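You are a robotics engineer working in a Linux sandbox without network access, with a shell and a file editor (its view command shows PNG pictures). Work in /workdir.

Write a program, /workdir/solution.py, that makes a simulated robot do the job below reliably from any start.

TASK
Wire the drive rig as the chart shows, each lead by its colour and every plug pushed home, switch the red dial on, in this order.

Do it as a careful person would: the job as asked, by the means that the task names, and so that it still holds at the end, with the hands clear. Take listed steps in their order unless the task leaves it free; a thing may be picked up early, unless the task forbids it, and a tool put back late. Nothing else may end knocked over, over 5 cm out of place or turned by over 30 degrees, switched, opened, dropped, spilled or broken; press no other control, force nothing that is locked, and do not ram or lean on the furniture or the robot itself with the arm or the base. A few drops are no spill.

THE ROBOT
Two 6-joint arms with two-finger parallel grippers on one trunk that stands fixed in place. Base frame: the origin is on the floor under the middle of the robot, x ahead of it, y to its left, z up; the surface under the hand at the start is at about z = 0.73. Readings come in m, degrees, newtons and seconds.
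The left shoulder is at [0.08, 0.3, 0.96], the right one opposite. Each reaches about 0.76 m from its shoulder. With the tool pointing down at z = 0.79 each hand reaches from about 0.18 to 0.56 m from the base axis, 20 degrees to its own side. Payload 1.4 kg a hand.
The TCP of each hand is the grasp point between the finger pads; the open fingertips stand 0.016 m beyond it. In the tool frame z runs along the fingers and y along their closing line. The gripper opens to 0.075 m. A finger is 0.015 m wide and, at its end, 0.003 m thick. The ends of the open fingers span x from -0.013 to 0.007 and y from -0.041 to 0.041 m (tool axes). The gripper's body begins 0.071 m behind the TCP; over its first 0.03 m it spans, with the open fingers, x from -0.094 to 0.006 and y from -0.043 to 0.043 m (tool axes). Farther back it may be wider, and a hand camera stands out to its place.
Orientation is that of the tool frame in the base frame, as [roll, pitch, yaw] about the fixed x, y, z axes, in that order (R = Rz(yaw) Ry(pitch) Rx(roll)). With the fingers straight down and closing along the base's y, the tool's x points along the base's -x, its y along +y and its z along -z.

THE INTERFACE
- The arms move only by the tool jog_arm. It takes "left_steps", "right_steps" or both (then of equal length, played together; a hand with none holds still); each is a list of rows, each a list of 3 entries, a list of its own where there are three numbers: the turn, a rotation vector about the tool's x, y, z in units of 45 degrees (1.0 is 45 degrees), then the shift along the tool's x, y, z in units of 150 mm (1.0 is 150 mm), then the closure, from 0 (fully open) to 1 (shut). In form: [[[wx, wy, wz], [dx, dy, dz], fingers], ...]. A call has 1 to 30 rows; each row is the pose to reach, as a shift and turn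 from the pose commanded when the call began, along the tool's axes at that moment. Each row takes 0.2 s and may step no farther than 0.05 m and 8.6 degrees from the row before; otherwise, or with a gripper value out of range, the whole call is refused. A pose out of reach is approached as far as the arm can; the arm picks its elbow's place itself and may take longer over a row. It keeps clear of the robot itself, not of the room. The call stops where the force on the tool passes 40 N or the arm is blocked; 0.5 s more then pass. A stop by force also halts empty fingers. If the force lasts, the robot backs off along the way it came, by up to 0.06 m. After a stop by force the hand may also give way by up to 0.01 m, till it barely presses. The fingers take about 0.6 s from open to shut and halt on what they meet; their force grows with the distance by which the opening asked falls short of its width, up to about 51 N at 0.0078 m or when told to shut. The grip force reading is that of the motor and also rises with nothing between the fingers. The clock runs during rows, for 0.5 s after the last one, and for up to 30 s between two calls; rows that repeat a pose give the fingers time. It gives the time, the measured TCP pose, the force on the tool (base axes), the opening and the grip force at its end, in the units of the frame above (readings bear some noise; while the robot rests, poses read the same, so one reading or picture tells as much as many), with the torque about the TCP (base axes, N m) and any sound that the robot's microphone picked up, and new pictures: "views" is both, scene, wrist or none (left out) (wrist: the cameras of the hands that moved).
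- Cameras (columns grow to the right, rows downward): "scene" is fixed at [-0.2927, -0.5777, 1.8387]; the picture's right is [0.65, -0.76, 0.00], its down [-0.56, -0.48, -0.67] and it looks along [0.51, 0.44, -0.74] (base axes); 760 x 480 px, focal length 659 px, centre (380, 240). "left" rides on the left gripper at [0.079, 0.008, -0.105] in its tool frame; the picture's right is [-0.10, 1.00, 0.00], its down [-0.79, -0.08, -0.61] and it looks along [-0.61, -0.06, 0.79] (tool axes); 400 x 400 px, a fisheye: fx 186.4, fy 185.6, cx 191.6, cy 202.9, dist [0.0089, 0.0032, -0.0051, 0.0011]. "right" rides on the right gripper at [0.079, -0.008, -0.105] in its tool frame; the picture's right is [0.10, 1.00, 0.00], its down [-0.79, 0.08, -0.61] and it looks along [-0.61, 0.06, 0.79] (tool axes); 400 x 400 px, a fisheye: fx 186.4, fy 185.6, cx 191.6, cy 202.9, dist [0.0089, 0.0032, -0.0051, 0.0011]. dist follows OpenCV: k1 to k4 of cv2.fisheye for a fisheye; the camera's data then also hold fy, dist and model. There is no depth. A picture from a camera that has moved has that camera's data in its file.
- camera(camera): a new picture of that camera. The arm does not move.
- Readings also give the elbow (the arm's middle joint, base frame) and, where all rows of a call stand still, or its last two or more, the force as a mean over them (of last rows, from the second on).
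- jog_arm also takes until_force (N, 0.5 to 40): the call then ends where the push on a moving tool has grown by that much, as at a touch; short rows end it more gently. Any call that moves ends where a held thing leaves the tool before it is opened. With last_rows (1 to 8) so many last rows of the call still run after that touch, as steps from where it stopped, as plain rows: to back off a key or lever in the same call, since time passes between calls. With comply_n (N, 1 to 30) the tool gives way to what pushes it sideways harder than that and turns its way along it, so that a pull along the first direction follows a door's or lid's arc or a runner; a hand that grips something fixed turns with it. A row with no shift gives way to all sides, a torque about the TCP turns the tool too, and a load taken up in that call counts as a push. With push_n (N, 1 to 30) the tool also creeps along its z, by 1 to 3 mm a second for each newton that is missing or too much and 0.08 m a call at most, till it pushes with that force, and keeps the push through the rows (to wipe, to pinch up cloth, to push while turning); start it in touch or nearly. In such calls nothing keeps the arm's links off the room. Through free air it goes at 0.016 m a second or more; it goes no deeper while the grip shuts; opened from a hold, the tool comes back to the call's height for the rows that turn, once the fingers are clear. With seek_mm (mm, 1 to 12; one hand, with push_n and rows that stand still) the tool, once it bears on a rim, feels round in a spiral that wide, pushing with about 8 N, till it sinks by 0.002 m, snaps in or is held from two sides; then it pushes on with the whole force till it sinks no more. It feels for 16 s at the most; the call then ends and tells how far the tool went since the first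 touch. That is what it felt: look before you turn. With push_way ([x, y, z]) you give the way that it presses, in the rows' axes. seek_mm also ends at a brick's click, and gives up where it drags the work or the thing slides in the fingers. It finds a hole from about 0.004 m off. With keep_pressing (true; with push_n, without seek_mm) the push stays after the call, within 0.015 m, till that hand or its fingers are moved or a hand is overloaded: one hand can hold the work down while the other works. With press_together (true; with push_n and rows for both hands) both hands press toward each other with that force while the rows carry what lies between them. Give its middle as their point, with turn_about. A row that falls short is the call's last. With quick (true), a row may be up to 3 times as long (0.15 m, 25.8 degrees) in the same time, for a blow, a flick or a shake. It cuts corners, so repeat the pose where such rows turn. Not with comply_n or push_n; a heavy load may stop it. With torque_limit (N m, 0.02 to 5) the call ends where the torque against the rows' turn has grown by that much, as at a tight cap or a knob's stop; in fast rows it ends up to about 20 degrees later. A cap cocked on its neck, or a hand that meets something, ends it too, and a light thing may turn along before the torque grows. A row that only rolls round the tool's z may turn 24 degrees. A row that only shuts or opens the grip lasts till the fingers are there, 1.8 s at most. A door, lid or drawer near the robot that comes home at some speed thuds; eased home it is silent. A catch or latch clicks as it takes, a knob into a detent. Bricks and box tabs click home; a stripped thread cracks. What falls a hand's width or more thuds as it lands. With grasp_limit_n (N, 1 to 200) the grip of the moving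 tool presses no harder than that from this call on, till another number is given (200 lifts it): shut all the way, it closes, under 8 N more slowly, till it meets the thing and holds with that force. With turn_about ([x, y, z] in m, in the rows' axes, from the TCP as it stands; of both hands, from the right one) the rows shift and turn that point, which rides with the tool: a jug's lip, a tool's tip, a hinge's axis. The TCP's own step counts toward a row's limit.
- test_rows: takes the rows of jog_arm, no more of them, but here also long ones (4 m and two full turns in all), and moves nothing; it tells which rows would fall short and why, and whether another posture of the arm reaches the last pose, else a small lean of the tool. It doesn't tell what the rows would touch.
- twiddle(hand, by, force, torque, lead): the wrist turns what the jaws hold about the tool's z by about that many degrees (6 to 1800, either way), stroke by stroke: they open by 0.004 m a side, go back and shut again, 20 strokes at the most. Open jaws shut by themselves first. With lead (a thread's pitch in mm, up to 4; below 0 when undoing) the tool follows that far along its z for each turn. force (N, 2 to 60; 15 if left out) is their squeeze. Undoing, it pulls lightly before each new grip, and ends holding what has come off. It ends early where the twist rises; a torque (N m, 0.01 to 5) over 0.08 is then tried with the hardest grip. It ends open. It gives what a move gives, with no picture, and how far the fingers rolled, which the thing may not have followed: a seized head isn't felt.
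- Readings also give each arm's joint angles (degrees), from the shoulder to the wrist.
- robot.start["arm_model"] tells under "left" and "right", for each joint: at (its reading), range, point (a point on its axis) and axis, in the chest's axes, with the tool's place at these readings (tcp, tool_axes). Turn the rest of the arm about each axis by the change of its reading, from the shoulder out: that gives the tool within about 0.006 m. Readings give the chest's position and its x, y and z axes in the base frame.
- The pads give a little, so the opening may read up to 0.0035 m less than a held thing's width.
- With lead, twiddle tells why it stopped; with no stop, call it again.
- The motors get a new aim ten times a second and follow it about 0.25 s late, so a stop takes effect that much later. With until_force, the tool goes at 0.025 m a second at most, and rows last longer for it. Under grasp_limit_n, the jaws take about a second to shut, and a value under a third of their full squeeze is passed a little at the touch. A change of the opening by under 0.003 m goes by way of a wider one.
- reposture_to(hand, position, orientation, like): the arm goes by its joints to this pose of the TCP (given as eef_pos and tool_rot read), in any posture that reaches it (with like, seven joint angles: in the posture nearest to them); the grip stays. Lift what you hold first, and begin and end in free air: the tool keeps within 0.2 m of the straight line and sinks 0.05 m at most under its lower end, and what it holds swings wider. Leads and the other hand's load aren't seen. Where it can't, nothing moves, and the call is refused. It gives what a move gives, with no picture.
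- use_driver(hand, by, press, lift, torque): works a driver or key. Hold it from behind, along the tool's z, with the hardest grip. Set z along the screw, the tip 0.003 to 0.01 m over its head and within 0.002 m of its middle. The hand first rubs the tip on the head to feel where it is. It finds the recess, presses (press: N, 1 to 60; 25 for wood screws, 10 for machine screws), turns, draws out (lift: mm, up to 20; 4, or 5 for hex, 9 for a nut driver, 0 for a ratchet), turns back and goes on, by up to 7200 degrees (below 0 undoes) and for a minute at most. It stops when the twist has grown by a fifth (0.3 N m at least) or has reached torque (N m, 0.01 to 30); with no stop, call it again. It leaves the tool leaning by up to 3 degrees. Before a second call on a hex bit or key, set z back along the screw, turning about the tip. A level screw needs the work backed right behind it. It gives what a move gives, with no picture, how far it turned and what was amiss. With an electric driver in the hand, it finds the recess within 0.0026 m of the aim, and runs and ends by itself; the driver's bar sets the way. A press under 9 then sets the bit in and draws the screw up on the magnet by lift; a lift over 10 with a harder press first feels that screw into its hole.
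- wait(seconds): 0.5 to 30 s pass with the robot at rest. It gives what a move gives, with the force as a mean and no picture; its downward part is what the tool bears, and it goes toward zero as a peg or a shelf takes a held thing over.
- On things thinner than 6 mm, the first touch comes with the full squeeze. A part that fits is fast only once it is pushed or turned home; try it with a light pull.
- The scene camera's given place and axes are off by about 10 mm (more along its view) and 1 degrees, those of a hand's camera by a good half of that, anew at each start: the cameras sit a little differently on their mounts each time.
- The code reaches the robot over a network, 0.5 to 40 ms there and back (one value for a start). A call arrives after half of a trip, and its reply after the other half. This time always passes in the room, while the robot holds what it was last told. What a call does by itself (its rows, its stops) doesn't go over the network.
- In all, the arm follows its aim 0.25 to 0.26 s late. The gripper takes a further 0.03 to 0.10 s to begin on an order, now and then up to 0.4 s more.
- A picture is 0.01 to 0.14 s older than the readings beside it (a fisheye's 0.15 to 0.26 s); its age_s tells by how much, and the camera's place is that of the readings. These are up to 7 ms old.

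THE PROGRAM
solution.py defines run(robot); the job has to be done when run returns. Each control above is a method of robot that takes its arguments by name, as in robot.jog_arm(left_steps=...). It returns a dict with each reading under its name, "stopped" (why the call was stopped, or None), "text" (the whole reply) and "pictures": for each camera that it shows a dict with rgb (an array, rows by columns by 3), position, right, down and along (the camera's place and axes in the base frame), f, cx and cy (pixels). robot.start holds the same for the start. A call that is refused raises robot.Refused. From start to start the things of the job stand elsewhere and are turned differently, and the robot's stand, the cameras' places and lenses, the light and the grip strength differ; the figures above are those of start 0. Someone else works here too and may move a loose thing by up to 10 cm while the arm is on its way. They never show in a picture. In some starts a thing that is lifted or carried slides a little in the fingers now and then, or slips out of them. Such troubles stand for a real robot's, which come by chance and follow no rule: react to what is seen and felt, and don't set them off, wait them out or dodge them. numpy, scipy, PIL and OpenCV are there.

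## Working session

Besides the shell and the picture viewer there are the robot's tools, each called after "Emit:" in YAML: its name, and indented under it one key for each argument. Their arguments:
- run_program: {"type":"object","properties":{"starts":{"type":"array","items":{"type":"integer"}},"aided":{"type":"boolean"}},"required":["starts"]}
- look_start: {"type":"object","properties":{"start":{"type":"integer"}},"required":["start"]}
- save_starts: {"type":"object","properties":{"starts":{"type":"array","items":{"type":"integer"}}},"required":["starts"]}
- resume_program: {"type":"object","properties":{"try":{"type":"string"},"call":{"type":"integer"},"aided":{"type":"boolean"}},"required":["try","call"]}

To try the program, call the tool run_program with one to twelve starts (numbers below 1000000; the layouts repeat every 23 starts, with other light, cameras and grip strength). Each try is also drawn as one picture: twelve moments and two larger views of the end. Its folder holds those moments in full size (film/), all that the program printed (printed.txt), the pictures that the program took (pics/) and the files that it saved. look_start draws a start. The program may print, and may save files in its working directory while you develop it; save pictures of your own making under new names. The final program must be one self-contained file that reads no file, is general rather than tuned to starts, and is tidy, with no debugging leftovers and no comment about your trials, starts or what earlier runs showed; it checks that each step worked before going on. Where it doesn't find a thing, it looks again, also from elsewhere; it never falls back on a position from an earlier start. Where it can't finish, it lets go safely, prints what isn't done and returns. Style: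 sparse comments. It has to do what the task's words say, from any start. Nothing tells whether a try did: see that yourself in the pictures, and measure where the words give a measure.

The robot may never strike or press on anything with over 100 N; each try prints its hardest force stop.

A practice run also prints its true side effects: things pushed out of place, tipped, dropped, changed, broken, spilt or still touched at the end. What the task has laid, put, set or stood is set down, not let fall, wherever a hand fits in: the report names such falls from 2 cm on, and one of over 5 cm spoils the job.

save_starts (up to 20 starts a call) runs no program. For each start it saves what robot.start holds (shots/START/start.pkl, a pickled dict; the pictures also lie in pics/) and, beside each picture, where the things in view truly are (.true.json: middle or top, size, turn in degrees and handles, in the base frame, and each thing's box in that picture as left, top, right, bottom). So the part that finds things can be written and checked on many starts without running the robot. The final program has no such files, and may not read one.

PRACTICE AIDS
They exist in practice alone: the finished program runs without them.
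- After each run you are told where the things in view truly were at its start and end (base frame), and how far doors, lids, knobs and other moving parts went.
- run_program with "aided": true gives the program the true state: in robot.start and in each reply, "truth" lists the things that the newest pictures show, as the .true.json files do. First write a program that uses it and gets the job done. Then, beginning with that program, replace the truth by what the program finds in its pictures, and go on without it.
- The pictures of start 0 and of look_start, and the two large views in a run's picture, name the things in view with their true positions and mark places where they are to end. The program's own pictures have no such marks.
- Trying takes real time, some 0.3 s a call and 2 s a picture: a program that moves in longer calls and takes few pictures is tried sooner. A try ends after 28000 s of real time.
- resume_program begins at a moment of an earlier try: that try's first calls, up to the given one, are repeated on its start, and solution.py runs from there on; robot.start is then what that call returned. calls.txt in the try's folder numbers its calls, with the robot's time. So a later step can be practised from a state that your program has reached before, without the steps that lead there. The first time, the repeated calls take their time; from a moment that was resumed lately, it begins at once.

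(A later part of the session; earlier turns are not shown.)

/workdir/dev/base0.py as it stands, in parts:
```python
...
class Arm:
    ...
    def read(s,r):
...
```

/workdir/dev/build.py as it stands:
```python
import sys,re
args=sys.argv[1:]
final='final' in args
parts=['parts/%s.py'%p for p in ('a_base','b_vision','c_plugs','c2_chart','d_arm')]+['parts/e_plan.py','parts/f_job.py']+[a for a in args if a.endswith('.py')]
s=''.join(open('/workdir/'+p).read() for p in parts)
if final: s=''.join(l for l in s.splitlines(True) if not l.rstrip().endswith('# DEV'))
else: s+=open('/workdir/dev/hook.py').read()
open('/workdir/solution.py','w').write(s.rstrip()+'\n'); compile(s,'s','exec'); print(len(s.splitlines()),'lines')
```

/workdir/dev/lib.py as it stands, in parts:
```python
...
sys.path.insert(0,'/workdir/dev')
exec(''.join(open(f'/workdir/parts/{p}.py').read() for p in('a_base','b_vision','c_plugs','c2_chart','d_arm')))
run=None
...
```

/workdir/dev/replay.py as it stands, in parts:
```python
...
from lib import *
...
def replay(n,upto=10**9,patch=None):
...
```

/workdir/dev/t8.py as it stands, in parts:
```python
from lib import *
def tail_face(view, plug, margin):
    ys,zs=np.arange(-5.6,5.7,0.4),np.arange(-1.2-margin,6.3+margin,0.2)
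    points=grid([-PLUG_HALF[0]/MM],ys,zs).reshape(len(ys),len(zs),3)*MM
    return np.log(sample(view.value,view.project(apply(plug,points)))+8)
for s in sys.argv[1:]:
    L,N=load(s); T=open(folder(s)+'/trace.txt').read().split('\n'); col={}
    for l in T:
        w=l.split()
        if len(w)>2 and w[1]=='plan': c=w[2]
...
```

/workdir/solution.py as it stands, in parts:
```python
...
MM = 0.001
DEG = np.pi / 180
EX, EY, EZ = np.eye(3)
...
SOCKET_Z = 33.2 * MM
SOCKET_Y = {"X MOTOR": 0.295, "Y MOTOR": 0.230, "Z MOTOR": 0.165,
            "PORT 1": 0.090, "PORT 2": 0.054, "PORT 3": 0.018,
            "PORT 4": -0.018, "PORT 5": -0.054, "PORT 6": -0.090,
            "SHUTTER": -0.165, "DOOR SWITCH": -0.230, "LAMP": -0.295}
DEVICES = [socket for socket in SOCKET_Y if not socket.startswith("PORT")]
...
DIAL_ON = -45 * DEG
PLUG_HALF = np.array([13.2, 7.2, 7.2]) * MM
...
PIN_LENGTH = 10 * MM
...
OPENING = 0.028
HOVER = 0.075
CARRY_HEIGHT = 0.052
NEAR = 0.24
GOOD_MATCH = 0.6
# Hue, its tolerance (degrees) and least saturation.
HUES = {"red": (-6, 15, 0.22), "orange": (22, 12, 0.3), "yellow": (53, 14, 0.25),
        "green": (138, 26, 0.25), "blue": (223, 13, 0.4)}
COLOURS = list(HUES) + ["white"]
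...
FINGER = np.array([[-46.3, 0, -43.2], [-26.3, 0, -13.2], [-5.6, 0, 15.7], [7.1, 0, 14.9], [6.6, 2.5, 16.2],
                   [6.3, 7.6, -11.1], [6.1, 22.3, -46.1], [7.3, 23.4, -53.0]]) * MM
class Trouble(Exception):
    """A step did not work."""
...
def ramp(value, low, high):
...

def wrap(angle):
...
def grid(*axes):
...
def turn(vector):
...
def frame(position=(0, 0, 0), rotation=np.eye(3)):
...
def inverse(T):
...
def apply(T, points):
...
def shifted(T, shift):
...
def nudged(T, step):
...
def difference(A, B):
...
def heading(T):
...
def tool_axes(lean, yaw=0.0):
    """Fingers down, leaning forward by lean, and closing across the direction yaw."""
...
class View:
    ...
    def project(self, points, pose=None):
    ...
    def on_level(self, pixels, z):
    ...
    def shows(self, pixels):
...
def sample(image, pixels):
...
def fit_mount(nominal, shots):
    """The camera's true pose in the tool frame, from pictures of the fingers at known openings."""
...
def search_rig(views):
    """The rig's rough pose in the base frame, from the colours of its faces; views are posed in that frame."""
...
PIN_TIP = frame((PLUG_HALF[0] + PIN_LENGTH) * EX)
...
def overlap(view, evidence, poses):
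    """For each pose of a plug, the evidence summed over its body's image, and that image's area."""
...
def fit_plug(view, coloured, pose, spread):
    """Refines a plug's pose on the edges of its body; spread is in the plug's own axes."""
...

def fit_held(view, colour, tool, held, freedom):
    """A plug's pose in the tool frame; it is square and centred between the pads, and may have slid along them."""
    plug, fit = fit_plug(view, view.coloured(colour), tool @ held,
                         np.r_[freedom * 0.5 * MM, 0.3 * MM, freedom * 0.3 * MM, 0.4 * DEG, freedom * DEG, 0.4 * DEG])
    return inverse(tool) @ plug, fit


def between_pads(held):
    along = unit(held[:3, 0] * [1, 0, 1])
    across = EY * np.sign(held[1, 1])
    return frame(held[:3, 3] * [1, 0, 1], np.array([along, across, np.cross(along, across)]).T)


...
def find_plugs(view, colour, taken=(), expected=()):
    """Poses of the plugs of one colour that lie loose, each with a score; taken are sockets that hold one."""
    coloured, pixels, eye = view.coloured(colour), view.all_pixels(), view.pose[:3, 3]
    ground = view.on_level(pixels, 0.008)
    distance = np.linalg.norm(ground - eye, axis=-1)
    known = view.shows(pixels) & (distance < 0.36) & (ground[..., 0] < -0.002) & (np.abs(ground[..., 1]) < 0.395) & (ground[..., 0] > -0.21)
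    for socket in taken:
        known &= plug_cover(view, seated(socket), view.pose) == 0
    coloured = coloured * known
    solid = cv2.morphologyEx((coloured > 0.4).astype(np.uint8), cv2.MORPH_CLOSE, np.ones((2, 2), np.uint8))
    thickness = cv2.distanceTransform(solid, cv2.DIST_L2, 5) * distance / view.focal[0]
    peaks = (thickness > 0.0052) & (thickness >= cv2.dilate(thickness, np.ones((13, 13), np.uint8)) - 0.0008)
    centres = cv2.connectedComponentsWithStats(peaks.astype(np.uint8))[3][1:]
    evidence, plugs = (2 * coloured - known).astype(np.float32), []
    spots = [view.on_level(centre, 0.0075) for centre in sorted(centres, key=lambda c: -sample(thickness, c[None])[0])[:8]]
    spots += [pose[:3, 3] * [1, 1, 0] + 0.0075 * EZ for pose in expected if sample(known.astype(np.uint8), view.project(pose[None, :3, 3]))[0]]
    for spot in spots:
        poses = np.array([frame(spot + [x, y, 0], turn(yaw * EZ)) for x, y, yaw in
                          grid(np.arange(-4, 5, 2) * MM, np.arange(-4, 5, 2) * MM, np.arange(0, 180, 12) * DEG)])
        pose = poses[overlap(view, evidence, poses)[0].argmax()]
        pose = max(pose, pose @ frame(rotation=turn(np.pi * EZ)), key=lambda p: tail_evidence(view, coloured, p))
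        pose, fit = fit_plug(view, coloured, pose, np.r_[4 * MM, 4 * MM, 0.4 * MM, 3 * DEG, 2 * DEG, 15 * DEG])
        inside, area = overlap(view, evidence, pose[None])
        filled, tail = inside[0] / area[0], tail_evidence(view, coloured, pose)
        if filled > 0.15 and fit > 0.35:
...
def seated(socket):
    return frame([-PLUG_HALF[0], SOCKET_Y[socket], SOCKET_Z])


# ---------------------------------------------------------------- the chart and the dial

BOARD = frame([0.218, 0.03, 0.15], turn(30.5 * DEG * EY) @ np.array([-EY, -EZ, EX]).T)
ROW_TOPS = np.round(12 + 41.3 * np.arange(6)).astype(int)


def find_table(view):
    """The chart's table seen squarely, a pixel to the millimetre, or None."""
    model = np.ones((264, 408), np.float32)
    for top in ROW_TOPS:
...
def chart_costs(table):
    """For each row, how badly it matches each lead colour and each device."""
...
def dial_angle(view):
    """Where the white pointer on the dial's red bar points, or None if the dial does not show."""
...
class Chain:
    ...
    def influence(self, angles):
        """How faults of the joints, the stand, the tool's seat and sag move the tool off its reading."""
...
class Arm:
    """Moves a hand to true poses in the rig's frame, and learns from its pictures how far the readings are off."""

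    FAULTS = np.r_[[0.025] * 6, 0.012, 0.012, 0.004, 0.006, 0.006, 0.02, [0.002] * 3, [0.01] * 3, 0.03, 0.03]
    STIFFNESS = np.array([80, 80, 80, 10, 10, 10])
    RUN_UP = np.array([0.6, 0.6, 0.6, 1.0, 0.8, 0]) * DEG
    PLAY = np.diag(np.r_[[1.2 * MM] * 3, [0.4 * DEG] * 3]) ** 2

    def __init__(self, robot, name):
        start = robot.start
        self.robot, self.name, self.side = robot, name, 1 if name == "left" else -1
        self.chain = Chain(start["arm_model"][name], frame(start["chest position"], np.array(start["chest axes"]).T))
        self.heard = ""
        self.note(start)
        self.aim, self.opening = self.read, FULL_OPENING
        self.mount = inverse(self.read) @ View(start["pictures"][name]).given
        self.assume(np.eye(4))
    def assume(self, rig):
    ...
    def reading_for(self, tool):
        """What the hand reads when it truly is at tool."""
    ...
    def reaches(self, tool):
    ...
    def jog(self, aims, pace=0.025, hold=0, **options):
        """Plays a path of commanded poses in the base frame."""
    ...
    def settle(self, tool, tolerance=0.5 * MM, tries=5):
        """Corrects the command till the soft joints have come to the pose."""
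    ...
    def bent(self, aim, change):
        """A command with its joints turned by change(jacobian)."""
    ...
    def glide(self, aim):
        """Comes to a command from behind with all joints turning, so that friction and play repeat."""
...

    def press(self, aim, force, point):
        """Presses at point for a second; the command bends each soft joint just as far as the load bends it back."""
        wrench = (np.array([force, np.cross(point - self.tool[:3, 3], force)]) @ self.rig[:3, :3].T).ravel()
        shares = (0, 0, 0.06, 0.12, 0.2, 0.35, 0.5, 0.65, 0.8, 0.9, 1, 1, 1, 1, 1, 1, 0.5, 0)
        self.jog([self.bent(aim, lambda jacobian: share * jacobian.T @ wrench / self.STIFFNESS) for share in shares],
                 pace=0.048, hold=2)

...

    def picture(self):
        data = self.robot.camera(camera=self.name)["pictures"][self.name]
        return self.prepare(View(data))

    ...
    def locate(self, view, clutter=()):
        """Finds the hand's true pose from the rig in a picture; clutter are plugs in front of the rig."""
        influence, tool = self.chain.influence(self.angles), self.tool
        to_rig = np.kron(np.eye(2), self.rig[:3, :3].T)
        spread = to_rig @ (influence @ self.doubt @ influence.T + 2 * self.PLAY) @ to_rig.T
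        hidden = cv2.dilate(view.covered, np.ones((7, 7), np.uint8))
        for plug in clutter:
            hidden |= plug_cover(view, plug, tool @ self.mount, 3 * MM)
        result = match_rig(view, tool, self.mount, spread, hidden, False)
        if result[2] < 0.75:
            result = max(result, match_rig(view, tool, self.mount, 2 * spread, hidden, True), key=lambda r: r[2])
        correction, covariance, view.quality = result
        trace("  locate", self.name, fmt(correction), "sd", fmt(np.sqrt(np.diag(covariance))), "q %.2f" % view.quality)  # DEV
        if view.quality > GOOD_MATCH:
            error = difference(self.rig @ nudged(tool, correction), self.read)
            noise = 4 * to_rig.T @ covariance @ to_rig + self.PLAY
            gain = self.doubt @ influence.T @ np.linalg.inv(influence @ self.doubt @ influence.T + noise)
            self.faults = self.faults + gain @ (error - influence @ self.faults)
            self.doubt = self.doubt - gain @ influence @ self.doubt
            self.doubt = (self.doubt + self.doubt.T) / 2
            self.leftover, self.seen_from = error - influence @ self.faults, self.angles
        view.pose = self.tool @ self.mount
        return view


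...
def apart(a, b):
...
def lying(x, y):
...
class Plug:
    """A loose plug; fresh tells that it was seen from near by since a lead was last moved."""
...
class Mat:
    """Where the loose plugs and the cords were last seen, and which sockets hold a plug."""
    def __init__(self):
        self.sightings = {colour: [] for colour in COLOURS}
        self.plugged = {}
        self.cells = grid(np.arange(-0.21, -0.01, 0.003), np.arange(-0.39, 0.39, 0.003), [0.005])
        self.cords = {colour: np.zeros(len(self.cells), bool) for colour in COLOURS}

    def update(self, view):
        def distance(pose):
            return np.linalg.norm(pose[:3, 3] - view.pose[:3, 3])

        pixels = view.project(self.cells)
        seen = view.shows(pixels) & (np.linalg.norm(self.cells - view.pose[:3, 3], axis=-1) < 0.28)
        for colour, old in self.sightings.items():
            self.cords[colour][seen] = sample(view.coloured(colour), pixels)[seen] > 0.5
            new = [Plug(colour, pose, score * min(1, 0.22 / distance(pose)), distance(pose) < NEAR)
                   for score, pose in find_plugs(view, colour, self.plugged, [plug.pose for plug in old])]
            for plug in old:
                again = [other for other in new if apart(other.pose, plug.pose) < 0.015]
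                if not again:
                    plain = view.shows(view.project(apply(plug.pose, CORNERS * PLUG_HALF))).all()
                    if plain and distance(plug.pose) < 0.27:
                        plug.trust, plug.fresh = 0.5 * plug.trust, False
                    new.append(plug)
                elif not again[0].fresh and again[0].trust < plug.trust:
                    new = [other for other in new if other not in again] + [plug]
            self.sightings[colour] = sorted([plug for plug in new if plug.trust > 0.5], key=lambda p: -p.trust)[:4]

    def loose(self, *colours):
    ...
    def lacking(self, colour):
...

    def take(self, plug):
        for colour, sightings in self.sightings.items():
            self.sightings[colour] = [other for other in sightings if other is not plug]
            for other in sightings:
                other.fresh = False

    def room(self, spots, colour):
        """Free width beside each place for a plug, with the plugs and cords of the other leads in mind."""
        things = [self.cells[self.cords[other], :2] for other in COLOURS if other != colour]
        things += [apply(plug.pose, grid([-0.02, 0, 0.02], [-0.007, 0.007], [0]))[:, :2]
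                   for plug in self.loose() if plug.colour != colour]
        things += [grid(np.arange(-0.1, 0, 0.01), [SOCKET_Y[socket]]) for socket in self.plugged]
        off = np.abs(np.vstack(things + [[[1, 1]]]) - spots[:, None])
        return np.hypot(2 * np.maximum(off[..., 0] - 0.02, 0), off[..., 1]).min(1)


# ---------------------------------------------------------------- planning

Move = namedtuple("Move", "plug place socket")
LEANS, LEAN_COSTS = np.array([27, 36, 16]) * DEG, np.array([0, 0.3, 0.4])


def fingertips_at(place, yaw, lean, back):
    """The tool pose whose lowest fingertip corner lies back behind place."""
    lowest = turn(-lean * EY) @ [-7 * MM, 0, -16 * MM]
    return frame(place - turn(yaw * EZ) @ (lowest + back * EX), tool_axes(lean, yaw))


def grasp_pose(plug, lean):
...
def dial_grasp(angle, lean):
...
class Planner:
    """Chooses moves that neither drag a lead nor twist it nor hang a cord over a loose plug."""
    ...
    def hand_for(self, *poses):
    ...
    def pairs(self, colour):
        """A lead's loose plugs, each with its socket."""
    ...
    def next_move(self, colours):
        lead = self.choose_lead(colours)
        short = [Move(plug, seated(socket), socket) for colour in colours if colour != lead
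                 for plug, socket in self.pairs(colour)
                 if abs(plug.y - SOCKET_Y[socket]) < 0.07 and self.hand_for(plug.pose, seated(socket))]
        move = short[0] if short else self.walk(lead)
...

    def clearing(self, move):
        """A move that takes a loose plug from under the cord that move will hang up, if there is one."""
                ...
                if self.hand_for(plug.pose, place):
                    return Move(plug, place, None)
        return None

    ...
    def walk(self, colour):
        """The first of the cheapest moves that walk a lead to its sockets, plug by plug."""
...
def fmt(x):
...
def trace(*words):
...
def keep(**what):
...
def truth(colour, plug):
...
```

```bash
cd /workdir && awk '($1>=398 && $1<=410) || ($1>=423 && $1<=435) || ($1>=170 && $1<=183)' runs/013_start0/trace.txt | grep -E "gripped|hold|pushed" | cut -c1-175
```

```text
173 gripped 0.0143 [-55.7 -15.9 8.0 0.1 -0.9 -30.0] held [-2.5 0.0 14.2 179.9 -26.1 -179.8] 0.67 ERR [0.3 -0.9 -0.0] true yaw -30 pitch 0
175 hold 0.0141 [-42.3 55.2 33.5 0.3 0.1 0.1] slid [-0.1 -0.2 -0.4 -0.0 -1.2 -0.0] 0.66 ERR [-0.0 0.6 0.5] true yaw 1 pitch 0
177 hold 0.0141 [-26.4 53.2 34.4 -0.1 -0.2 0.3] slid [-0.5 -0.2 -0.4 -0.0 -0.4 -0.1] 0.60 ERR [-0.1 -0.0 0.4] true yaw 1 pitch -1
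179 hold 0.0141 [-26.4 54.7 32.8 0.3 0.0 -0.2] slid [-0.7 -0.2 -0.2 0.0 -1.0 -0.1] 0.56 ERR [-0.1 0.5 -0.2] true yaw -0 pitch -1
181 hold 0.0141 [-24.7 54.2 33.1 -0.3 0.0 -0.1] slid [-0.7 -0.2 -0.3 -0.0 -0.3 -0.1] 0.46 ERR [-0.4 0.0 0.1] true yaw 1 pitch -1
183 pushed PORT 2 (0, 0) 17 SNAP
400 gripped 0.0141 [-58.9 -127.3 7.8 -0.2 0.2 -0.1] held [-1.4 0.0 13.8 180.0 -27.4 179.9] 0.81 
402 hold 0.0141 [-42.9 -293.7 33.2 -0.0 0.3 0.0] slid [-0.8 -0.2 0.1 -0.1 1.0 -0.1] 0.80 
404 hold 0.0141 [-30.5 -296.1 32.2 0.3 -1.9 -0.4] slid [-2.1 0.0 -0.4 -0.1 -1.7 -0.1] 0.75 
406 hold 0.0141 [-26.0 -295.9 34.6 0.2 0.1 -0.0] slid [-0.5 -0.1 0.0 -0.1 0.6 -0.1] 0.75 
408 hold 0.0141 [-26.1 -295.1 32.5 -0.0 -0.1 0.0] slid [-0.6 -0.1 0.2 -0.1 0.3 -0.1] 0.72 
410 pushed LAMP (0, 0) 17 SNAP
425 gripped 0.0143 [-59.6 130.1 7.6 0.2 0.1 -1.8] held [-2.3 -0.3 14.5 180.0 -27.3 180.0] 0.44 ERR [-0.2 0.1 -0.4] true yaw -0 pitch 0
427 hold 0.0141 [-44.9 293.8 33.1 0.1 0.2 -0.0] slid [-0.4 0.1 0.1 0.0 -3.3 0.0] 0.40 ERR [-0.5 0.1 0.1] true yaw 1 pitch -3
429 hold 0.0141 [-29.8 294.4 33.8 0.2 -3.2 0.2] slid [-1.2 0.0 0.5 0.0 -2.7 0.0] 0.36 ERR [-2.5 0.1 -0.2] true yaw 1 pitch -3
431 hold 0.0141 [-24.9 294.4 32.9 0.2 0.0 -0.2] slid [-0.8 0.0 0.5 0.0 0.0 -0.0] 0.43 ERR [-1.6 0.2 -0.1] true yaw 1 pitch 0
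433 hold 0.0141 [-26.7 295.4 33.2 -0.2 0.1 -0.2] slid [-0.7 0.1 0.4 0.0 -0.7 -0.0] 0.36 ERR [-2.4 0.2 0.2] true yaw 1 pitch 0
435 pushed X MOTOR (0, 0) 17 SNAP
```

```bash
cd /workdir && cp -r parts parts_v13 && cat > parts/f_job.py <<'E'
# ---------------------------------------------------------------- the job

class Hold:
    """A plug between the fingers: its pose in the tool frame, how its tail looked there and how far it has slid."""

    def __init__(self, arm, colour, pose, view):
        self.arm, self.colour, self.slid = arm, colour, 0.0
        self.fit(view, between_pads(inverse(arm.tool) @ pose), 1)

    @property
    def plug(self):
        return self.arm.tool @ self.pose

    def tool_for(self, plug):
        return plug @ inverse(self.pose)

    def fit(self, view, guess, freedom):
        spread = np.r_[freedom * 0.4 * MM, 0.3 * MM, freedom * 0.3 * MM, 0.4 * DEG, freedom * DEG, 0.4 * DEG]
        plug, _ = fit_plug(view, view.coloured(self.colour), self.arm.tool @ guess, spread)
        self.pose, self.tail = inverse(self.arm.tool) @ plug, tail_face(view, plug, 0)

    def follow(self, view):
        likeness = cv2.matchTemplate(tail_face(view, self.plug, 10), self.tail, cv2.TM_CCOEFF_NORMED)[0]
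        rise = (0.2 * likeness.argmax() - 10) * MM
        if likeness.max() < 0.6:
            self.slid += 2 * MM
            self.fit(view, self.pose, 4)
        elif abs(rise) > 0.7 * MM:
            self.slid += abs(rise)
            self.fit(view, self.pose @ frame(0.5 * rise * EZ, turn(0.5 * rise / PLUG_HALF[0] * EY)), 4)
        trace("hold", self.arm.width, fmt(self.plug), "rise %.1f %.2f" % (rise / MM, likeness.max()), "SLID" * int(abs(rise) > 0.7 * MM or likeness.max() < 0.6), truth(self.colour, self.plug))  # DEV
        keep(pose=view.pose, plugs=[self.plug])  # DEV


class Job:
    def __init__(self, robot):
        self.arms = [Arm(robot, "left"), Arm(robot, "right")]
        self.working, self.mat = list(self.arms), Mat()
        self.planner = self.hold = None
        self.rig_moved, self.blind_looks, self.dial_on = 0.0, 0, False
        self.random = np.random.default_rng(0)

    # ---- looking

    def calibrate(self):
        for arm in self.arms:
            shots = []
            for opening in (0.06, 0.02):
                arm.opening = opening
                arm.move(frame([0.33, arm.side * 0.17, 0.815], tool_axes(-8 * DEG)), hold=3)
                shots.append((arm.picture(), arm.width))
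            nominal = arm.mount  # DEV
            arm.mount = fit_mount(arm.mount, shots)
            trace("mount", fmt(difference(arm.mount, nominal)))  # DEV

    def find_rig(self):
        self.working = list(self.arms)
        for x, y, z, enough in ((0.37, 0.13, 0.88, 0.76), (0.4, 0.17, 0.87, 0.72), (0.35, 0.13, 0.9, 0.68),
                                (0.42, 0.24, 0.88, GOOD_MATCH)):
            views = []
            for arm in self.arms:
                arm.assume(np.eye(4))
                arm.move(frame([x, arm.side * y, z], tool_axes(20 * DEG)), hold=2)
                views.append(arm.picture())
            rig = search_rig(views)
            trace("rig", fmt(rig))  # DEV
            for arm, view in zip(self.arms, views):
                arm.assume(rig)
                arm.locate(view, map(seated, self.mat.plugged))
            if min(view.quality for view in views) > enough:
                for view in views:
                    self.mat.update(view)
                self.blind_looks = 0
                return
        raise Trouble("the drive rig is not to be seen")

    def use(self, arm):
        for other in self.working:
            if other is not arm:
                other.park()
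        self.working = [arm] if arm else []

    def look(self, arm):
        clutter = [seated(socket) for socket in self.mat.plugged] + ([self.hold.plug] if self.hold else [])
        view = arm.locate(arm.picture(), clutter)
        self.blind_looks = 0 if view.quality > GOOD_MATCH else self.blind_looks + 1
        keep(pose=view.pose, tool=arm.tool, plugged=dict(self.mat.plugged), hand=arm.name, mount=arm.mount, width=arm.width)  # DEV
        return view

    def look_from(self, arm, *path):
        self.use(arm)
        arm.opening = OPENING
        arm.move(*path, pace=0.04, hold=2)
        view = self.look(arm)
        self.mat.update(view)
        keep(pose=view.pose, plugs=[p.pose for p in self.mat.loose()])  # DEV
        return view

    def look_at(self, x, y):
        for back in (0, 0.04, 0.08, 0.12):
            spot = lying(np.clip(x - back, -0.15, -0.06), np.clip(y, -0.38, 0.38))
            hand = self.planner.hand_for(spot)
            if hand:
                return self.look_from(hand[0], shifted(grasp_pose(spot, hand[1]), HOVER * EZ))
        return None

    def search(self):
        """Looks along the mat till every loose plug is accounted for."""
        spots = grid([-0.07, -0.14], np.linspace(-0.34, 0.34, 6)) + self.random.uniform(-0.02, 0.02, 2)
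        while len(spots) and self.mat.unseen():
            last = self.mat.last_seen[self.mat.unseen()[0]]
            nearest = np.linalg.norm((spots - last) * [4, 1], axis=1).argmin()
            trace("search", self.mat.unseen(), fmt(spots[nearest]))  # DEV
            self.look_at(*spots[nearest])
            spots = np.delete(spots, nearest, 0)

    def read_chart(self):
        """The two sockets of each lead; pictures are added till the reading is beyond doubt."""
        costs, readings = 0, 0
        places = ((0.06, 0.0, 0.28), (0.03, 0.05, 0.3), (0.0, 0.1, 0.32), (-0.04, 0.03, 0.33))
        for arm, (x, y, z) in itertools.product(self.arms[::-1], places):
            tool = frame([x, arm.side * y, z], tool_axes(48 * DEG))
            if not arm.reaches(tool):
                continue
            self.use(arm)
            arm.opening = 0.005
            arm.move(tool, pace=0.04, hold=3)
            table = find_table(arm.picture())
            if table is None:
                continue
            costs, readings = costs + chart_costs(table), readings + 1
            (colours, colour_margin), (devices, device_margin) = map(assignment, costs)
            trace("chart", colours, devices, "%.2f %.2f" % (colour_margin, device_margin))  # DEV
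            if readings >= 2 and min(colour_margin, device_margin) > 0.6:
                arm.move(frame([-0.09, arm.side * 0.06, 0.14], tool_axes(25 * DEG)), pace=0.04)
                return {COLOURS[colour]: (f"PORT {row + 1}", DEVICES[device])
                        for row, (colour, device) in enumerate(zip(colours, devices))}
        raise Trouble("the chart cannot be read")

    # ---- handling plugs

    def take_hold(self, arm, grasp):
        arm.move(shifted(grasp, 0.015 * EZ), grasp, pace=0.008, hold=1)
        arm.settle(grasp, 1.5 * MM, 2)
        arm.grip(0)

    def hover(self, arm, lean, plug, grip):
        """Looks at a plug from over the place where it is to be gripped, and gives its new sighting."""
        self.look_from(arm, shifted(grasp_pose(grip, lean), HOVER * EZ))
        for seen in self.mat.loose(plug.colour):
            turned = abs(wrap(heading(seen.pose) - heading(plug.pose)))
            if seen.fresh and apart(seen.pose, plug.pose) < 0.015 and turned < 15 * DEG:
                trace("hover", fmt(seen.pose), truth(plug.colour, seen.pose))  # DEV
                return seen
        raise Trouble(f"the {plug.colour} plug is not where it was")

    def pick(self, arm, lean, plug):
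        plug = self.hover(arm, lean, plug, plug.pose)
        arm.move(shifted(grasp_pose(plug.pose, lean), 0.022 * EZ), pace=0.02, hold=2)
        view = self.look(arm)
        spread = np.r_[1 * MM, 2 * MM, 0.3 * MM, 1 * DEG, 1 * DEG, 3 * DEG]
        pose, _ = fit_plug(view, view.coloured(plug.colour), plug.pose, spread)
        trace("near", fmt(pose), "%.2f" % _, truth(plug.colour, pose))  # DEV
        keep(pose=view.pose, plugs=[pose])  # DEV
        self.mat.take(plug)
        self.grip_plug(arm, grasp_pose(pose, lean), plug.colour, pose)

    def grip_plug(self, arm, grasp, colour, pose):
        self.take_hold(arm, grasp)
        view = self.look(arm)
        if not 0.0125 < arm.width < 0.0155 or np.linalg.norm(difference(arm.tool, grasp)[:3]) > 6 * MM:
            trace("bad grip", arm.width, fmt(difference(arm.tool, grasp)))  # DEV
            self.mat.snags.append(pose)
            self.let_go(arm)
            raise Trouble(f"the fingers did not close well on the {colour} plug")
        self.hold = Hold(arm, colour, pose, view)
        trace("gripped", arm.width, fmt(self.hold.plug), "held", fmt(self.hold.pose), truth(colour, self.hold.plug))  # DEV
        keep(pose=view.pose, plugs=[self.hold.plug])  # DEV

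    def drag(self, arm, lean, move):
        """Draws a plug along the mat to where it can be picked up."""
        self.mat.take(self.hover(arm, lean, move.plug, move.grip))
        self.take_hold(arm, grasp_pose(move.grip, lean))
        trace("drag grip", arm.width)  # DEV
        if 0.001 < arm.width < 0.018:
            drawn_back = shifted(move.grip, min(move.place[0, 3] - move.grip[0, 3], 0) * EX)
            arm.move(*[shifted(grasp_pose(pose, lean), 5 * MM * EZ) for pose in (move.grip, drawn_back, move.place)],
                     pace=0.01, hold=1)
        self.let_go(arm)

    def carry(self, goal):
        here, lane = self.hold.plug, min(goal[0, 3], -0.07)
        path = [shifted(here, min(-0.035 - here[0, 3], 0) * EX)]
        path.append(shifted(path[0], (CARRY_HEIGHT - here[2, 3]) * EZ))
        if abs(goal[1, 3] - here[1, 3]) > 0.03:
            path += [frame([min(here[0, 3], lane), here[1, 3], CARRY_HEIGHT], here[:3, :3]),
                     frame([lane, goal[1, 3], CARRY_HEIGHT])]
        arrived = self.hold.arm.move(*map(self.hold.tool_for, path + [goal]), hold=2)
        self.check_hold()
        if not arrived:
            raise Trouble(f"the {self.hold.colour} lead is caught")

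    def check_hold(self):
        arm, colour = self.hold.arm, self.hold.colour
        self.mat.last_seen[colour] = self.hold.plug[:2, 3]
        if arm.width < 0.011:
            self.let_go(arm)
            raise Trouble(f"the {colour} plug slipped out")
        self.hold.follow(self.look(arm))

    def let_go(self, arm):
        arm.release()
        self.hold, tool = None, arm.tool
        above = frame([min(tool[0, 3], -0.07), tool[1, 3], 0.1], tool[:3, :3])
        return self.look_from(arm, shifted(tool, [-0.003, 0, 0.012]), shifted(tool, [-0.006, 0, 0.03]), above)

    def set_down(self, place):
        hold = self.hold
        self.carry(shifted(place, 0.025 * EZ))
        hold.arm.move(hold.tool_for(place), pace=0.01, hold=1)
        self.mat.sightings[hold.colour].append(Plug(hold.colour, place, 1.0, False))
        self.let_go(hold.arm)

    def put_back(self):
        """Frees the hand of its plug, close to where it is."""
        if self.hold:
            try:
                self.set_down(self.planner.place_near(self.hold.plug, self.hold.colour))
            except Trouble:
                if self.hold:
                    arm = self.hold.arm
                    arm.move(self.hold.tool_for(lying(min(self.hold.plug[0, 3], -0.05), self.hold.plug[1, 3])), pace=0.01)
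                    self.let_go(arm)

    # ---- plugging in

    def line_up(self, aim, ready):
        """Corrects the command till it brings the plug to ready; gives it and what the plug still misses by."""
        hold, arm = self.hold, self.hold.arm
        for gain in (0.9, 0.7, 0.6, 0.5, 0.5, 0.5, 0.5):
            arm.glide(aim)
            self.check_hold()
            if hold.slid > 4 * MM or self.blind_looks > 2:
                raise Trouble(f"the {hold.colour} plug cannot be aimed")
            miss = difference(ready @ PIN_TIP, hold.plug @ PIN_TIP)
            trace("  miss", fmt(miss))  # DEV
            aim = nudged(aim, gain * difference(arm.rig @ hold.tool_for(ready), arm.rig @ arm.tool))
            if np.linalg.norm(miss[1:3]) < 0.7 * MM and np.linalg.norm(miss[3:]) < 2 * DEG:
                break
        return aim, miss[:3]

    def push_home(self, socket):
        """Presses the plug in till it snaps, no harder than it takes, since the rig stands loose."""
        hold, arm = self.hold, self.hold.arm
        for force, wiggle in PUSHES:
            arm.heard = ""
            arm.press(force * EX, [0, SOCKET_Y[socket], SOCKET_Z], wiggle)
            beyond = difference(hold.plug, seated(socket))[0]
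            trace("pushed", socket, force, round(wiggle / DEG), "%.1f" % (beyond / MM), arm.heard.upper(), truth(hold.colour, seated(socket)))  # DEV
            if beyond > 3 * MM:
                self.rig_moved += beyond
                for either in self.arms:
                    either.expect_rig_at(beyond, socket)
            if "snap" in arm.heard:
                self.mat.plugged[socket] = hold.colour
                self.look(arm)
                self.let_go(arm)
                return True
            self.check_hold()
            short = difference(seated(socket), hold.plug)[0]
            if short > 6.5 * MM or beyond > 3 * MM or (force > 20 and self.rig_moved > 0.025):
                break
        return False

    def insert(self, socket):
        hold, arm = self.hold, self.hold.arm
        self.carry(shifted(seated(socket), -0.026 * EX))
        ready = shifted(seated(socket), -(PIN_LENGTH + 3 * MM) * EX)
        aim = arm.reading_for(hold.tool_for(ready))
        for side, up in ((0, 0), (0, 0.8), (0, -1), (0.8, 0), (-0.8, 0)):
            aim, miss = self.line_up(aim, shifted(ready, np.array([0, side, up]) * MM))
            arm.jog([shifted(arm.aim, arm.rig[:3, :3] @ (miss + 7 * MM * EX))], pace=0.002)
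            if self.push_home(socket):
                return
            self.draw_out(socket)
        raise Trouble(f"the {hold.colour} plug does not go into {socket}")

    def draw_out(self, socket):
        """Pulls a pin that is stuck in its socket back out."""
        arm = self.hold.arm
        for pull in (0.02, 0.045, 0.07):
            if difference(seated(socket), self.hold.plug)[0] < PIN_LENGTH - 1 * MM:
                here = arm.read
                arm.jog([shifted(here, -way * arm.rig[:3, 0]) for way in (pull, pull, 0.015)], hold=2)
                self.check_hold()

    def step(self):
        self.search()
        colours = [colour for colour in COLOURS if self.mat.lacking(colour) and colour not in self.mat.unseen()]
        if not colours:
            raise Trouble(f"a {self.mat.unseen()[0]} plug is not to be found")
        move = self.planner.next_move(colours)
        trace("plan", move.plug.colour, fmt(move.plug.pose), "->", move.socket or fmt(move.place[:2, 3]), "" if move.grip is None else "DRAG " + fmt(move.grip), move.plug.fresh)  # DEV
        if not move.plug.fresh:
            self.look_at(*move.plug.pose[:2, 3] + self.random.uniform(-0.015, 0.015, 2))
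        elif move.grip is not None:
            self.drag(*self.planner.hand_for(move.grip, move.place), move)
        else:
            self.pick(*self.planner.hand_for(move.plug.pose, move.place), move.plug)
            if move.socket:
                self.insert(move.socket)
            else:
                self.set_down(move.place)

    def inspect(self):
        """Strikes off every socket whose plug is not seen to be home from any side."""
        doubtful = dict(self.mat.plugged)
        for aside in (0.045, -0.045, 0.0):
            for socket in sorted(doubtful, key=SOCKET_Y.get):
                view = self.look_at(-0.07, SOCKET_Y[socket] + aside) if socket in doubtful else None
                if view:
                    doubtful = {other: colour for other, colour in doubtful.items() if not is_home(view, colour, other)}
        for socket, colour in doubtful.items():
            trace("NOT HOME", socket)  # DEV
            self.mat.last_seen[colour] = seated(socket)[:2, 3]
            del self.mat.plugged[socket]

    def wire(self, chart):
        self.planner, troubles = Planner(self.arms, self.mat, chart), []
        for _ in range(160):
            try:
                if self.blind_looks > 5:
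                    self.use(None)
                    self.find_rig()
                if len(self.mat.plugged) < len(SOCKET_Y):
                    self.step()
                else:
                    self.inspect()
                    if len(self.mat.plugged) == len(SOCKET_Y):
                        return
            except Trouble as trouble:
                trace("TROUBLE", trouble)  # DEV
                self.put_back()
                troubles.append(str(trouble))
                if troubles.count(troubles[-1]) > 5:
                    raise
        raise Trouble("the wiring does not come to an end")

    # ---- the dial

    def hand_for_dial(self, angle):
        """The arm and lean that turn the dial farthest from angle toward ON, and the angles on the way."""
        options = []
        for lean, arm in itertools.product(np.array([22, 28, 35, 42, 50]) * DEG, self.arms):
            way = itertools.takewhile(lambda a: arm.reaches(dial_grasp(a, lean)), np.linspace(angle, DIAL_ON, 13))
            options.append((arm, lean, list(way)))
        arm, lean, way = max(options, key=lambda option: len(option[2]) * (1 - 0.5 * option[1]))
        if not way:
            raise Trouble("no hand reaches the dial")
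        return arm, lean, way

    def turn_dial(self, arm, path):
        arm.move(shifted(path[0], 0.006 * EZ), pace=0.008, hold=1)
        arm.settle(path[0], 1.5 * MM, 3)
        arm.grip(0, grasp_limit_n=20)
        trace("dial grip", arm.width, fmt(arm.tool))  # DEV
        if 0.007 < arm.width < 0.013:
            lag = (arm.aim - arm.read)[:3, 3]
            arm.jog([shifted(arm.reading_for(tool), lag) for tool in path], hold=2, torque_limit=0.6)
        arm.release()
        arm.move(shifted(arm.tool, 0.04 * EZ), pace=0.01)

    def switch_on(self):
        angle = -DIAL_ON
        for attempt in range(10):
            arm, lean, way = self.hand_for_dial(angle)
            self.use(arm)
            arm.opening = OPENING
            above = shifted(dial_grasp(angle, lean), (0.035 + 0.01 * (attempt % 3)) * EZ)
            arm.move(shifted(arm.tool, max(above[2, 3] - arm.tool[2, 3], 0) * EZ), above, hold=3)
            seen = dial_angle(self.look(arm))
            if seen is None:
                angle = (-1) ** attempt * 15 * DEG
            elif abs(seen - DIAL_ON) < 7 * DEG:
                self.dial_on = True
                return
            elif abs(seen - angle) > 8 * DEG:
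                angle = seen
            else:
                self.turn_dial(arm, [dial_grasp(a, lean) for a in way])
                angle = way[-1]
        raise Trouble("the dial does not come to ON")

    def finish(self):
        self.put_back()
        self.use(None)
        empty = [socket for socket in SOCKET_Y if socket not in self.mat.plugged]
        if empty:
            print("Not done: no plug is home in", ", ".join(empty))
        print("All leads are plugged in and the dial is on." if self.dial_on else "Not done: the dial is not on.")


def run(robot):
    job = Job(robot)
    try:
        job.calibrate()
        job.find_rig()
        job.wire(job.read_chart())
        job.switch_on()
    except (Trouble, robot.Refused) as trouble:
        print("Giving up:", trouble)
    job.finish()
E
python - <<'E'
def sub(p,*pairs):
    p='/workdir/parts/'+p+'.py'; s=open(p).read()
    for a,b in zip(pairs[::2],pairs[1::2]):
        if isinstance(a,tuple):
            i=s.index(a[0]); j=s.index(a[1],i); s=s[:i]+b+s[j:]
        else:
            assert s.count(a)==1,(p,a,s.count(a)); s=s.replace(a,b)
    open(p,'w').write(s)
open('/workdir/dev/ed.py','w').write('''def sub(p,*pairs):
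    p='/workdir/parts/'+p+'.py'; s=open(p).read()
    for a,b in zip(pairs[::2],pairs[1::2]):
        if isinstance(a,tuple):
            i=s.index(a[0]); j=s.index(a[1],i); s=s[:i]+b+s[j:]
        else:
            assert s.count(a)==1,(p,a,s.count(a)); s=s.replace(a,b)
    open(p,'w').write(s)
''')
sub('a_base','GOOD_MATCH = 0.6\n','''GOOD_MATCH = 0.6
# Force (N) and wiggle of each push on a plug.
PUSHES = [(17, 0)] + [(force, 2 * DEG) for force in (17, 19, 21, 23, 25, 27)]
''')
sub('c_plugs',('def fit_held','def between_pads'),'''def tail_face(view, plug, margin):
    """The picture of a plug's rear face with the dark sleeve, five columns to a millimetre of height."""
    across, heights = np.arange(-14, 15) * 0.4, np.arange(-6 - 5 * margin, 32 + 5 * margin) * 0.2
    points = grid([0], across, heights).reshape(len(across), -1, 3) * MM - PLUG_HALF * EX
    return np.log(sample(view.value, view.project(apply(plug, points))) + 8)


''','''SOCKET_Y[socket], SOCKET_Z])
''','''SOCKET_Y[socket], SOCKET_Z])


def is_home(view, colour, socket):
    home, coloured = seated(socket), view.coloured(colour)
    if np.linalg.norm(home[:3, 3] - view.pose[:3, 3]) > NEAR:
        return False
    pose, fit = fit_plug(view, coloured, home, np.r_[4 * MM, 0.7 * MM, 0.3 * MM, 5 * DEG, 1 * DEG, 1 * DEG])
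    inside, area = overlap(view, coloured.astype(np.float32), pose[None])
    trace("home?", socket, fmt(difference(pose, home)[:3]), "%.2f %.2f" % (fit, inside[0] / area[0]))  # DEV
    return fit > 0.3 and inside[0] > 0.4 * area[0] and np.linalg.norm(difference(pose, home)[:3]) < 3 * MM
''','''    known = view.shows(pixels) & (distance < 0.36) & (ground[..., 0] < -0.002) & (np.abs(ground[..., 1]) < 0.395) & (ground[..., 0] > -0.21)
''','''    on_mat = (-0.21 < ground[..., 0]) & (ground[..., 0] < -0.002) & (np.abs(ground[..., 1]) < 0.395)
    known = view.shows(pixels) & on_mat & (distance < 0.36)
''',('    spots = [view.on_level(centre','    for spot in spots'),'''    centres = centres[np.argsort(-sample(thickness, centres))[:8]]
    spots = list(view.on_level(centres, 0.0075))
    spots += [pose[:3, 3] * [1, 1, 0] + 0.0075 * EZ for pose in expected
              if sample(known.astype(np.uint8), view.project(pose[None, :3, 3]))[0]]
''')
sub('d_arm',('    def press(','    def picture'),'''    def press(self, force, point, wiggle):
        """Presses at point and rocks about it; the command bends each soft joint as far as the load bends it back."""
        tool = self.tool
        wrench = (np.array([force, np.cross(point - tool[:3, 3], force)]) @ self.rig[:3, :3].T).ravel()
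        pivot, path = inverse(tool) @ frame(point), []
        for row, share in enumerate([0, 0, 0.06, 0.12, 0.2, 0.35, 0.5, 0.65, 0.8, 0.9] + [1] * (10 if wiggle else 6) + [0.5, 0]):
            rock = frame(rotation=turn(wiggle * (share > 0.6) * np.array([0, np.cos(0.9 * row), np.sin(0.9 * row)])))
            path.append(self.bent(self.aim @ pivot @ rock @ inverse(pivot),
                                  lambda jacobian: share * jacobian.T @ wrench / self.STIFFNESS))
        self.jog(path, pace=0.048, hold=2)

    def grip(self, opening, **options):
        self.opening = opening
        self.jog([], hold=2, **options)

    def release(self):
        self.jog([self.read])
        self.grip(OPENING)

    def park(self):
        raised = shifted(self.aim, max(0.87 - self.aim[2, 3], 0) * EZ)
        self.jog([raised, frame([0.36, self.side * 0.42, 0.9], tool_axes(15 * DEG))], pace=0.045)

    def expect_rig_at(self, pushed, socket):
        """Takes in that the rig may have been pushed back by this much at a socket."""
        self.rig = self.rig @ frame(pushed * EX)
        sideways = (self.rig @ seated(socket))[1, 3]
        for way in ([0.6, 0, 0, 0, 0, 0], [0, 0.2, 0, 0, 0, 0], [2 * sideways, 0, 0, 0, 0, 2]):
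            self.doubt[6:12, 6:12] += pushed ** 2 * np.outer(way, way)

''','''        influence, tool = self.chain.influence(self.angles), self.tool
''','''        influence, tool = self.chain.influence(self.angles), self.tool
        self.doubt[6:12, 6:12] += self.CREEP
''','''[0.4 * DEG] * 3]) ** 2
''','''[0.4 * DEG] * 3]) ** 2
    CREEP = np.diag([0.4 * MM, 0.2 * MM, 0, 0, 0, 0.05 * DEG]) ** 2
''')
sub('e_plan','''        self.plugged = {}
''','''        self.last_seen = {colour: np.array([-0.07, 0]) for colour in COLOURS}
        self.plugged, self.snags = {}, []
''','''    def take(self, plug):
''','''    def unseen(self):
        return [colour for colour in COLOURS if len(self.loose(colour)) < self.lacking(colour)]

    def take(self, plug):
        self.last_seen[plug.colour] = plug.pose[:2, 3]
''','''                        plug.trust, plug.fresh = 0.5 * plug.trust, False
''','''                        plug.trust, plug.fresh = 0.5 * plug.trust, False
                        self.last_seen[colour] = plug.pose[:2, 3]
''','''off[..., 1]).min(1)

''','''off[..., 1]).min(1)

    def clearance(self, plug, grip):
        """How far the fingers keep from the rig and from other plugs when they take a plug at grip."""
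        z, forward, outward = grid(np.arange(-45, 17, 5) * MM, np.linspace(0, 1, 5), np.linspace(-1, 1, 7)).T
        front = np.interp(z, FINGER[:3, 2], FINGER[:3, 0])
        outside = np.interp(-z, -FINGER[4:, 2], FINGER[4:, 1]) + OPENING / 2
        points = apply(grasp_pose(grip, LEANS[0]), np.c_[7 * MM + forward * (front - 7 * MM), outward * outside, z])
        boxes = [(frame([0.035, 0, 0]), [0.035, 0.335, 0.072])]
        boxes += [(shifted(seated(socket), -0.01 * EX), PLUG_HALF) for socket in self.plugged]
        boxes += [(other.pose, PLUG_HALF) for other in self.loose() if apart(other.pose, plug.pose) > 0.01]
        return min((np.abs(apply(inverse(pose), points)) - half).max(1).min() for pose, half in boxes)

''','Move = namedtuple("Move", "plug place socket")','''# With a grip, the plug is dragged by that spot of itself or its cord, and place is where the spot goes.
Move = namedtuple("Move", "plug place socket grip", defaults=(None, None))''',
('        short = [Move','    def clearing'),'''        for plug in self.mat.loose(lead):
            if abs(heading(plug.pose)) > 85 * DEG or not self.hand_for(plug.pose, lying(-0.08, plug.y)):
                return self.freeing(plug)
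        short = [Move(plug, seated(socket), socket) for colour in colours if colour != lead
                 for plug, socket in self.pairs(colour)
                 if abs(plug.y - SOCKET_Y[socket]) < 0.07 and self.hand_for(plug.pose, seated(socket))]
        move = short[0] if short else self.walk(lead)
        move = (move.socket and self.clearing(move)) or move
        return self.freeing(move.plug) if self.hemmed_in(move.plug) else move

    def hemmed_in(self, plug):
        overhung = plug.pose[0, 3] > -0.1 and any(abs(plug.y - SOCKET_Y[socket]) < 0.014 for socket in self.mat.plugged)
        snagged = any(apart(plug.pose, snag) < 0.01 for snag in self.mat.snags)
        return overhung or snagged or self.mat.clearance(plug, plug.pose) < -2 * MM

    def place_near(self, pose, colour, least=0.0):
        places = [(cost + 25 * apart(place, pose), place) for place, cost in self.places(colour)
                  if apart(place, pose) > least and all(apart(place, plug.pose) > 0.033 or plug.pose is pose
                                                        for plug in self.mat.loose(colour))]
        return min(places, key=lambda option: option[0], default=(0, lying(-0.1, pose[1, 3])))[1]

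    def freeing(self, plug):
        """A drag, by the body or else by the cord, that brings a plug into the open and turns it toward the rig."""
        yaw, options = heading(plug.pose), []
        spot = self.place_near(plug.pose, plug.colour, 0.02)
        for back, askew in grid([0, 9, 18, 30, 40], [0, -25, 25, 180, 155, 205]):
            offset = frame(-back * MM * EX, turn(askew * DEG * EZ))
            grip, skew = plug.pose @ offset, abs(np.sin(askew * DEG))
            cost = back / 20 + skew * (10 if back < 18 else 2) + 8 * ramp(self.mat.clearance(plug, grip), 2 * MM, -8 * MM)
            cost += 2 * sum(apart(grip, snag) < 0.012 for snag in self.mat.snags)
            for swing in (90, 45, 15):
                place = spot @ frame(rotation=turn((yaw - np.clip(yaw, -swing * DEG, swing * DEG)) * EZ)) @ offset
                place = shifted(place, min(-0.06 - place[0, 3], 0) * EX)
                options.append((cost - swing / 60, Move(plug, place, None, grip)))
        for _, move in sorted(options, key=lambda option: option[0]):
            if max(abs(heading(move.grip)), abs(heading(move.place))) < 100 * DEG and self.hand_for(move.grip, move.place):
                return move
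        raise Trouble(f"no hand reaches the {plug.colour} plug")

''','return Move(plug, place, None)\n','return Move(plug, place)\n')
E
cat > dev/x3.py <<'E'


PUSHES = [(f, w * DEG) for f in (7, 9, 11, 13, 15, 17, 19, 21, 23) for w in (0, 2)]
E
python dev/build.py dev/x3.py && cd dev && python - <<'E'
from replay import *
G=replay('013_start0',3); print(G['LINES'][-3:])
E
python -m pyflakes /workdir/solution.py 2>&1 | head
```

```text
1617 lines
stopped at 4
[]
python3.13: No module named pyflakes
```

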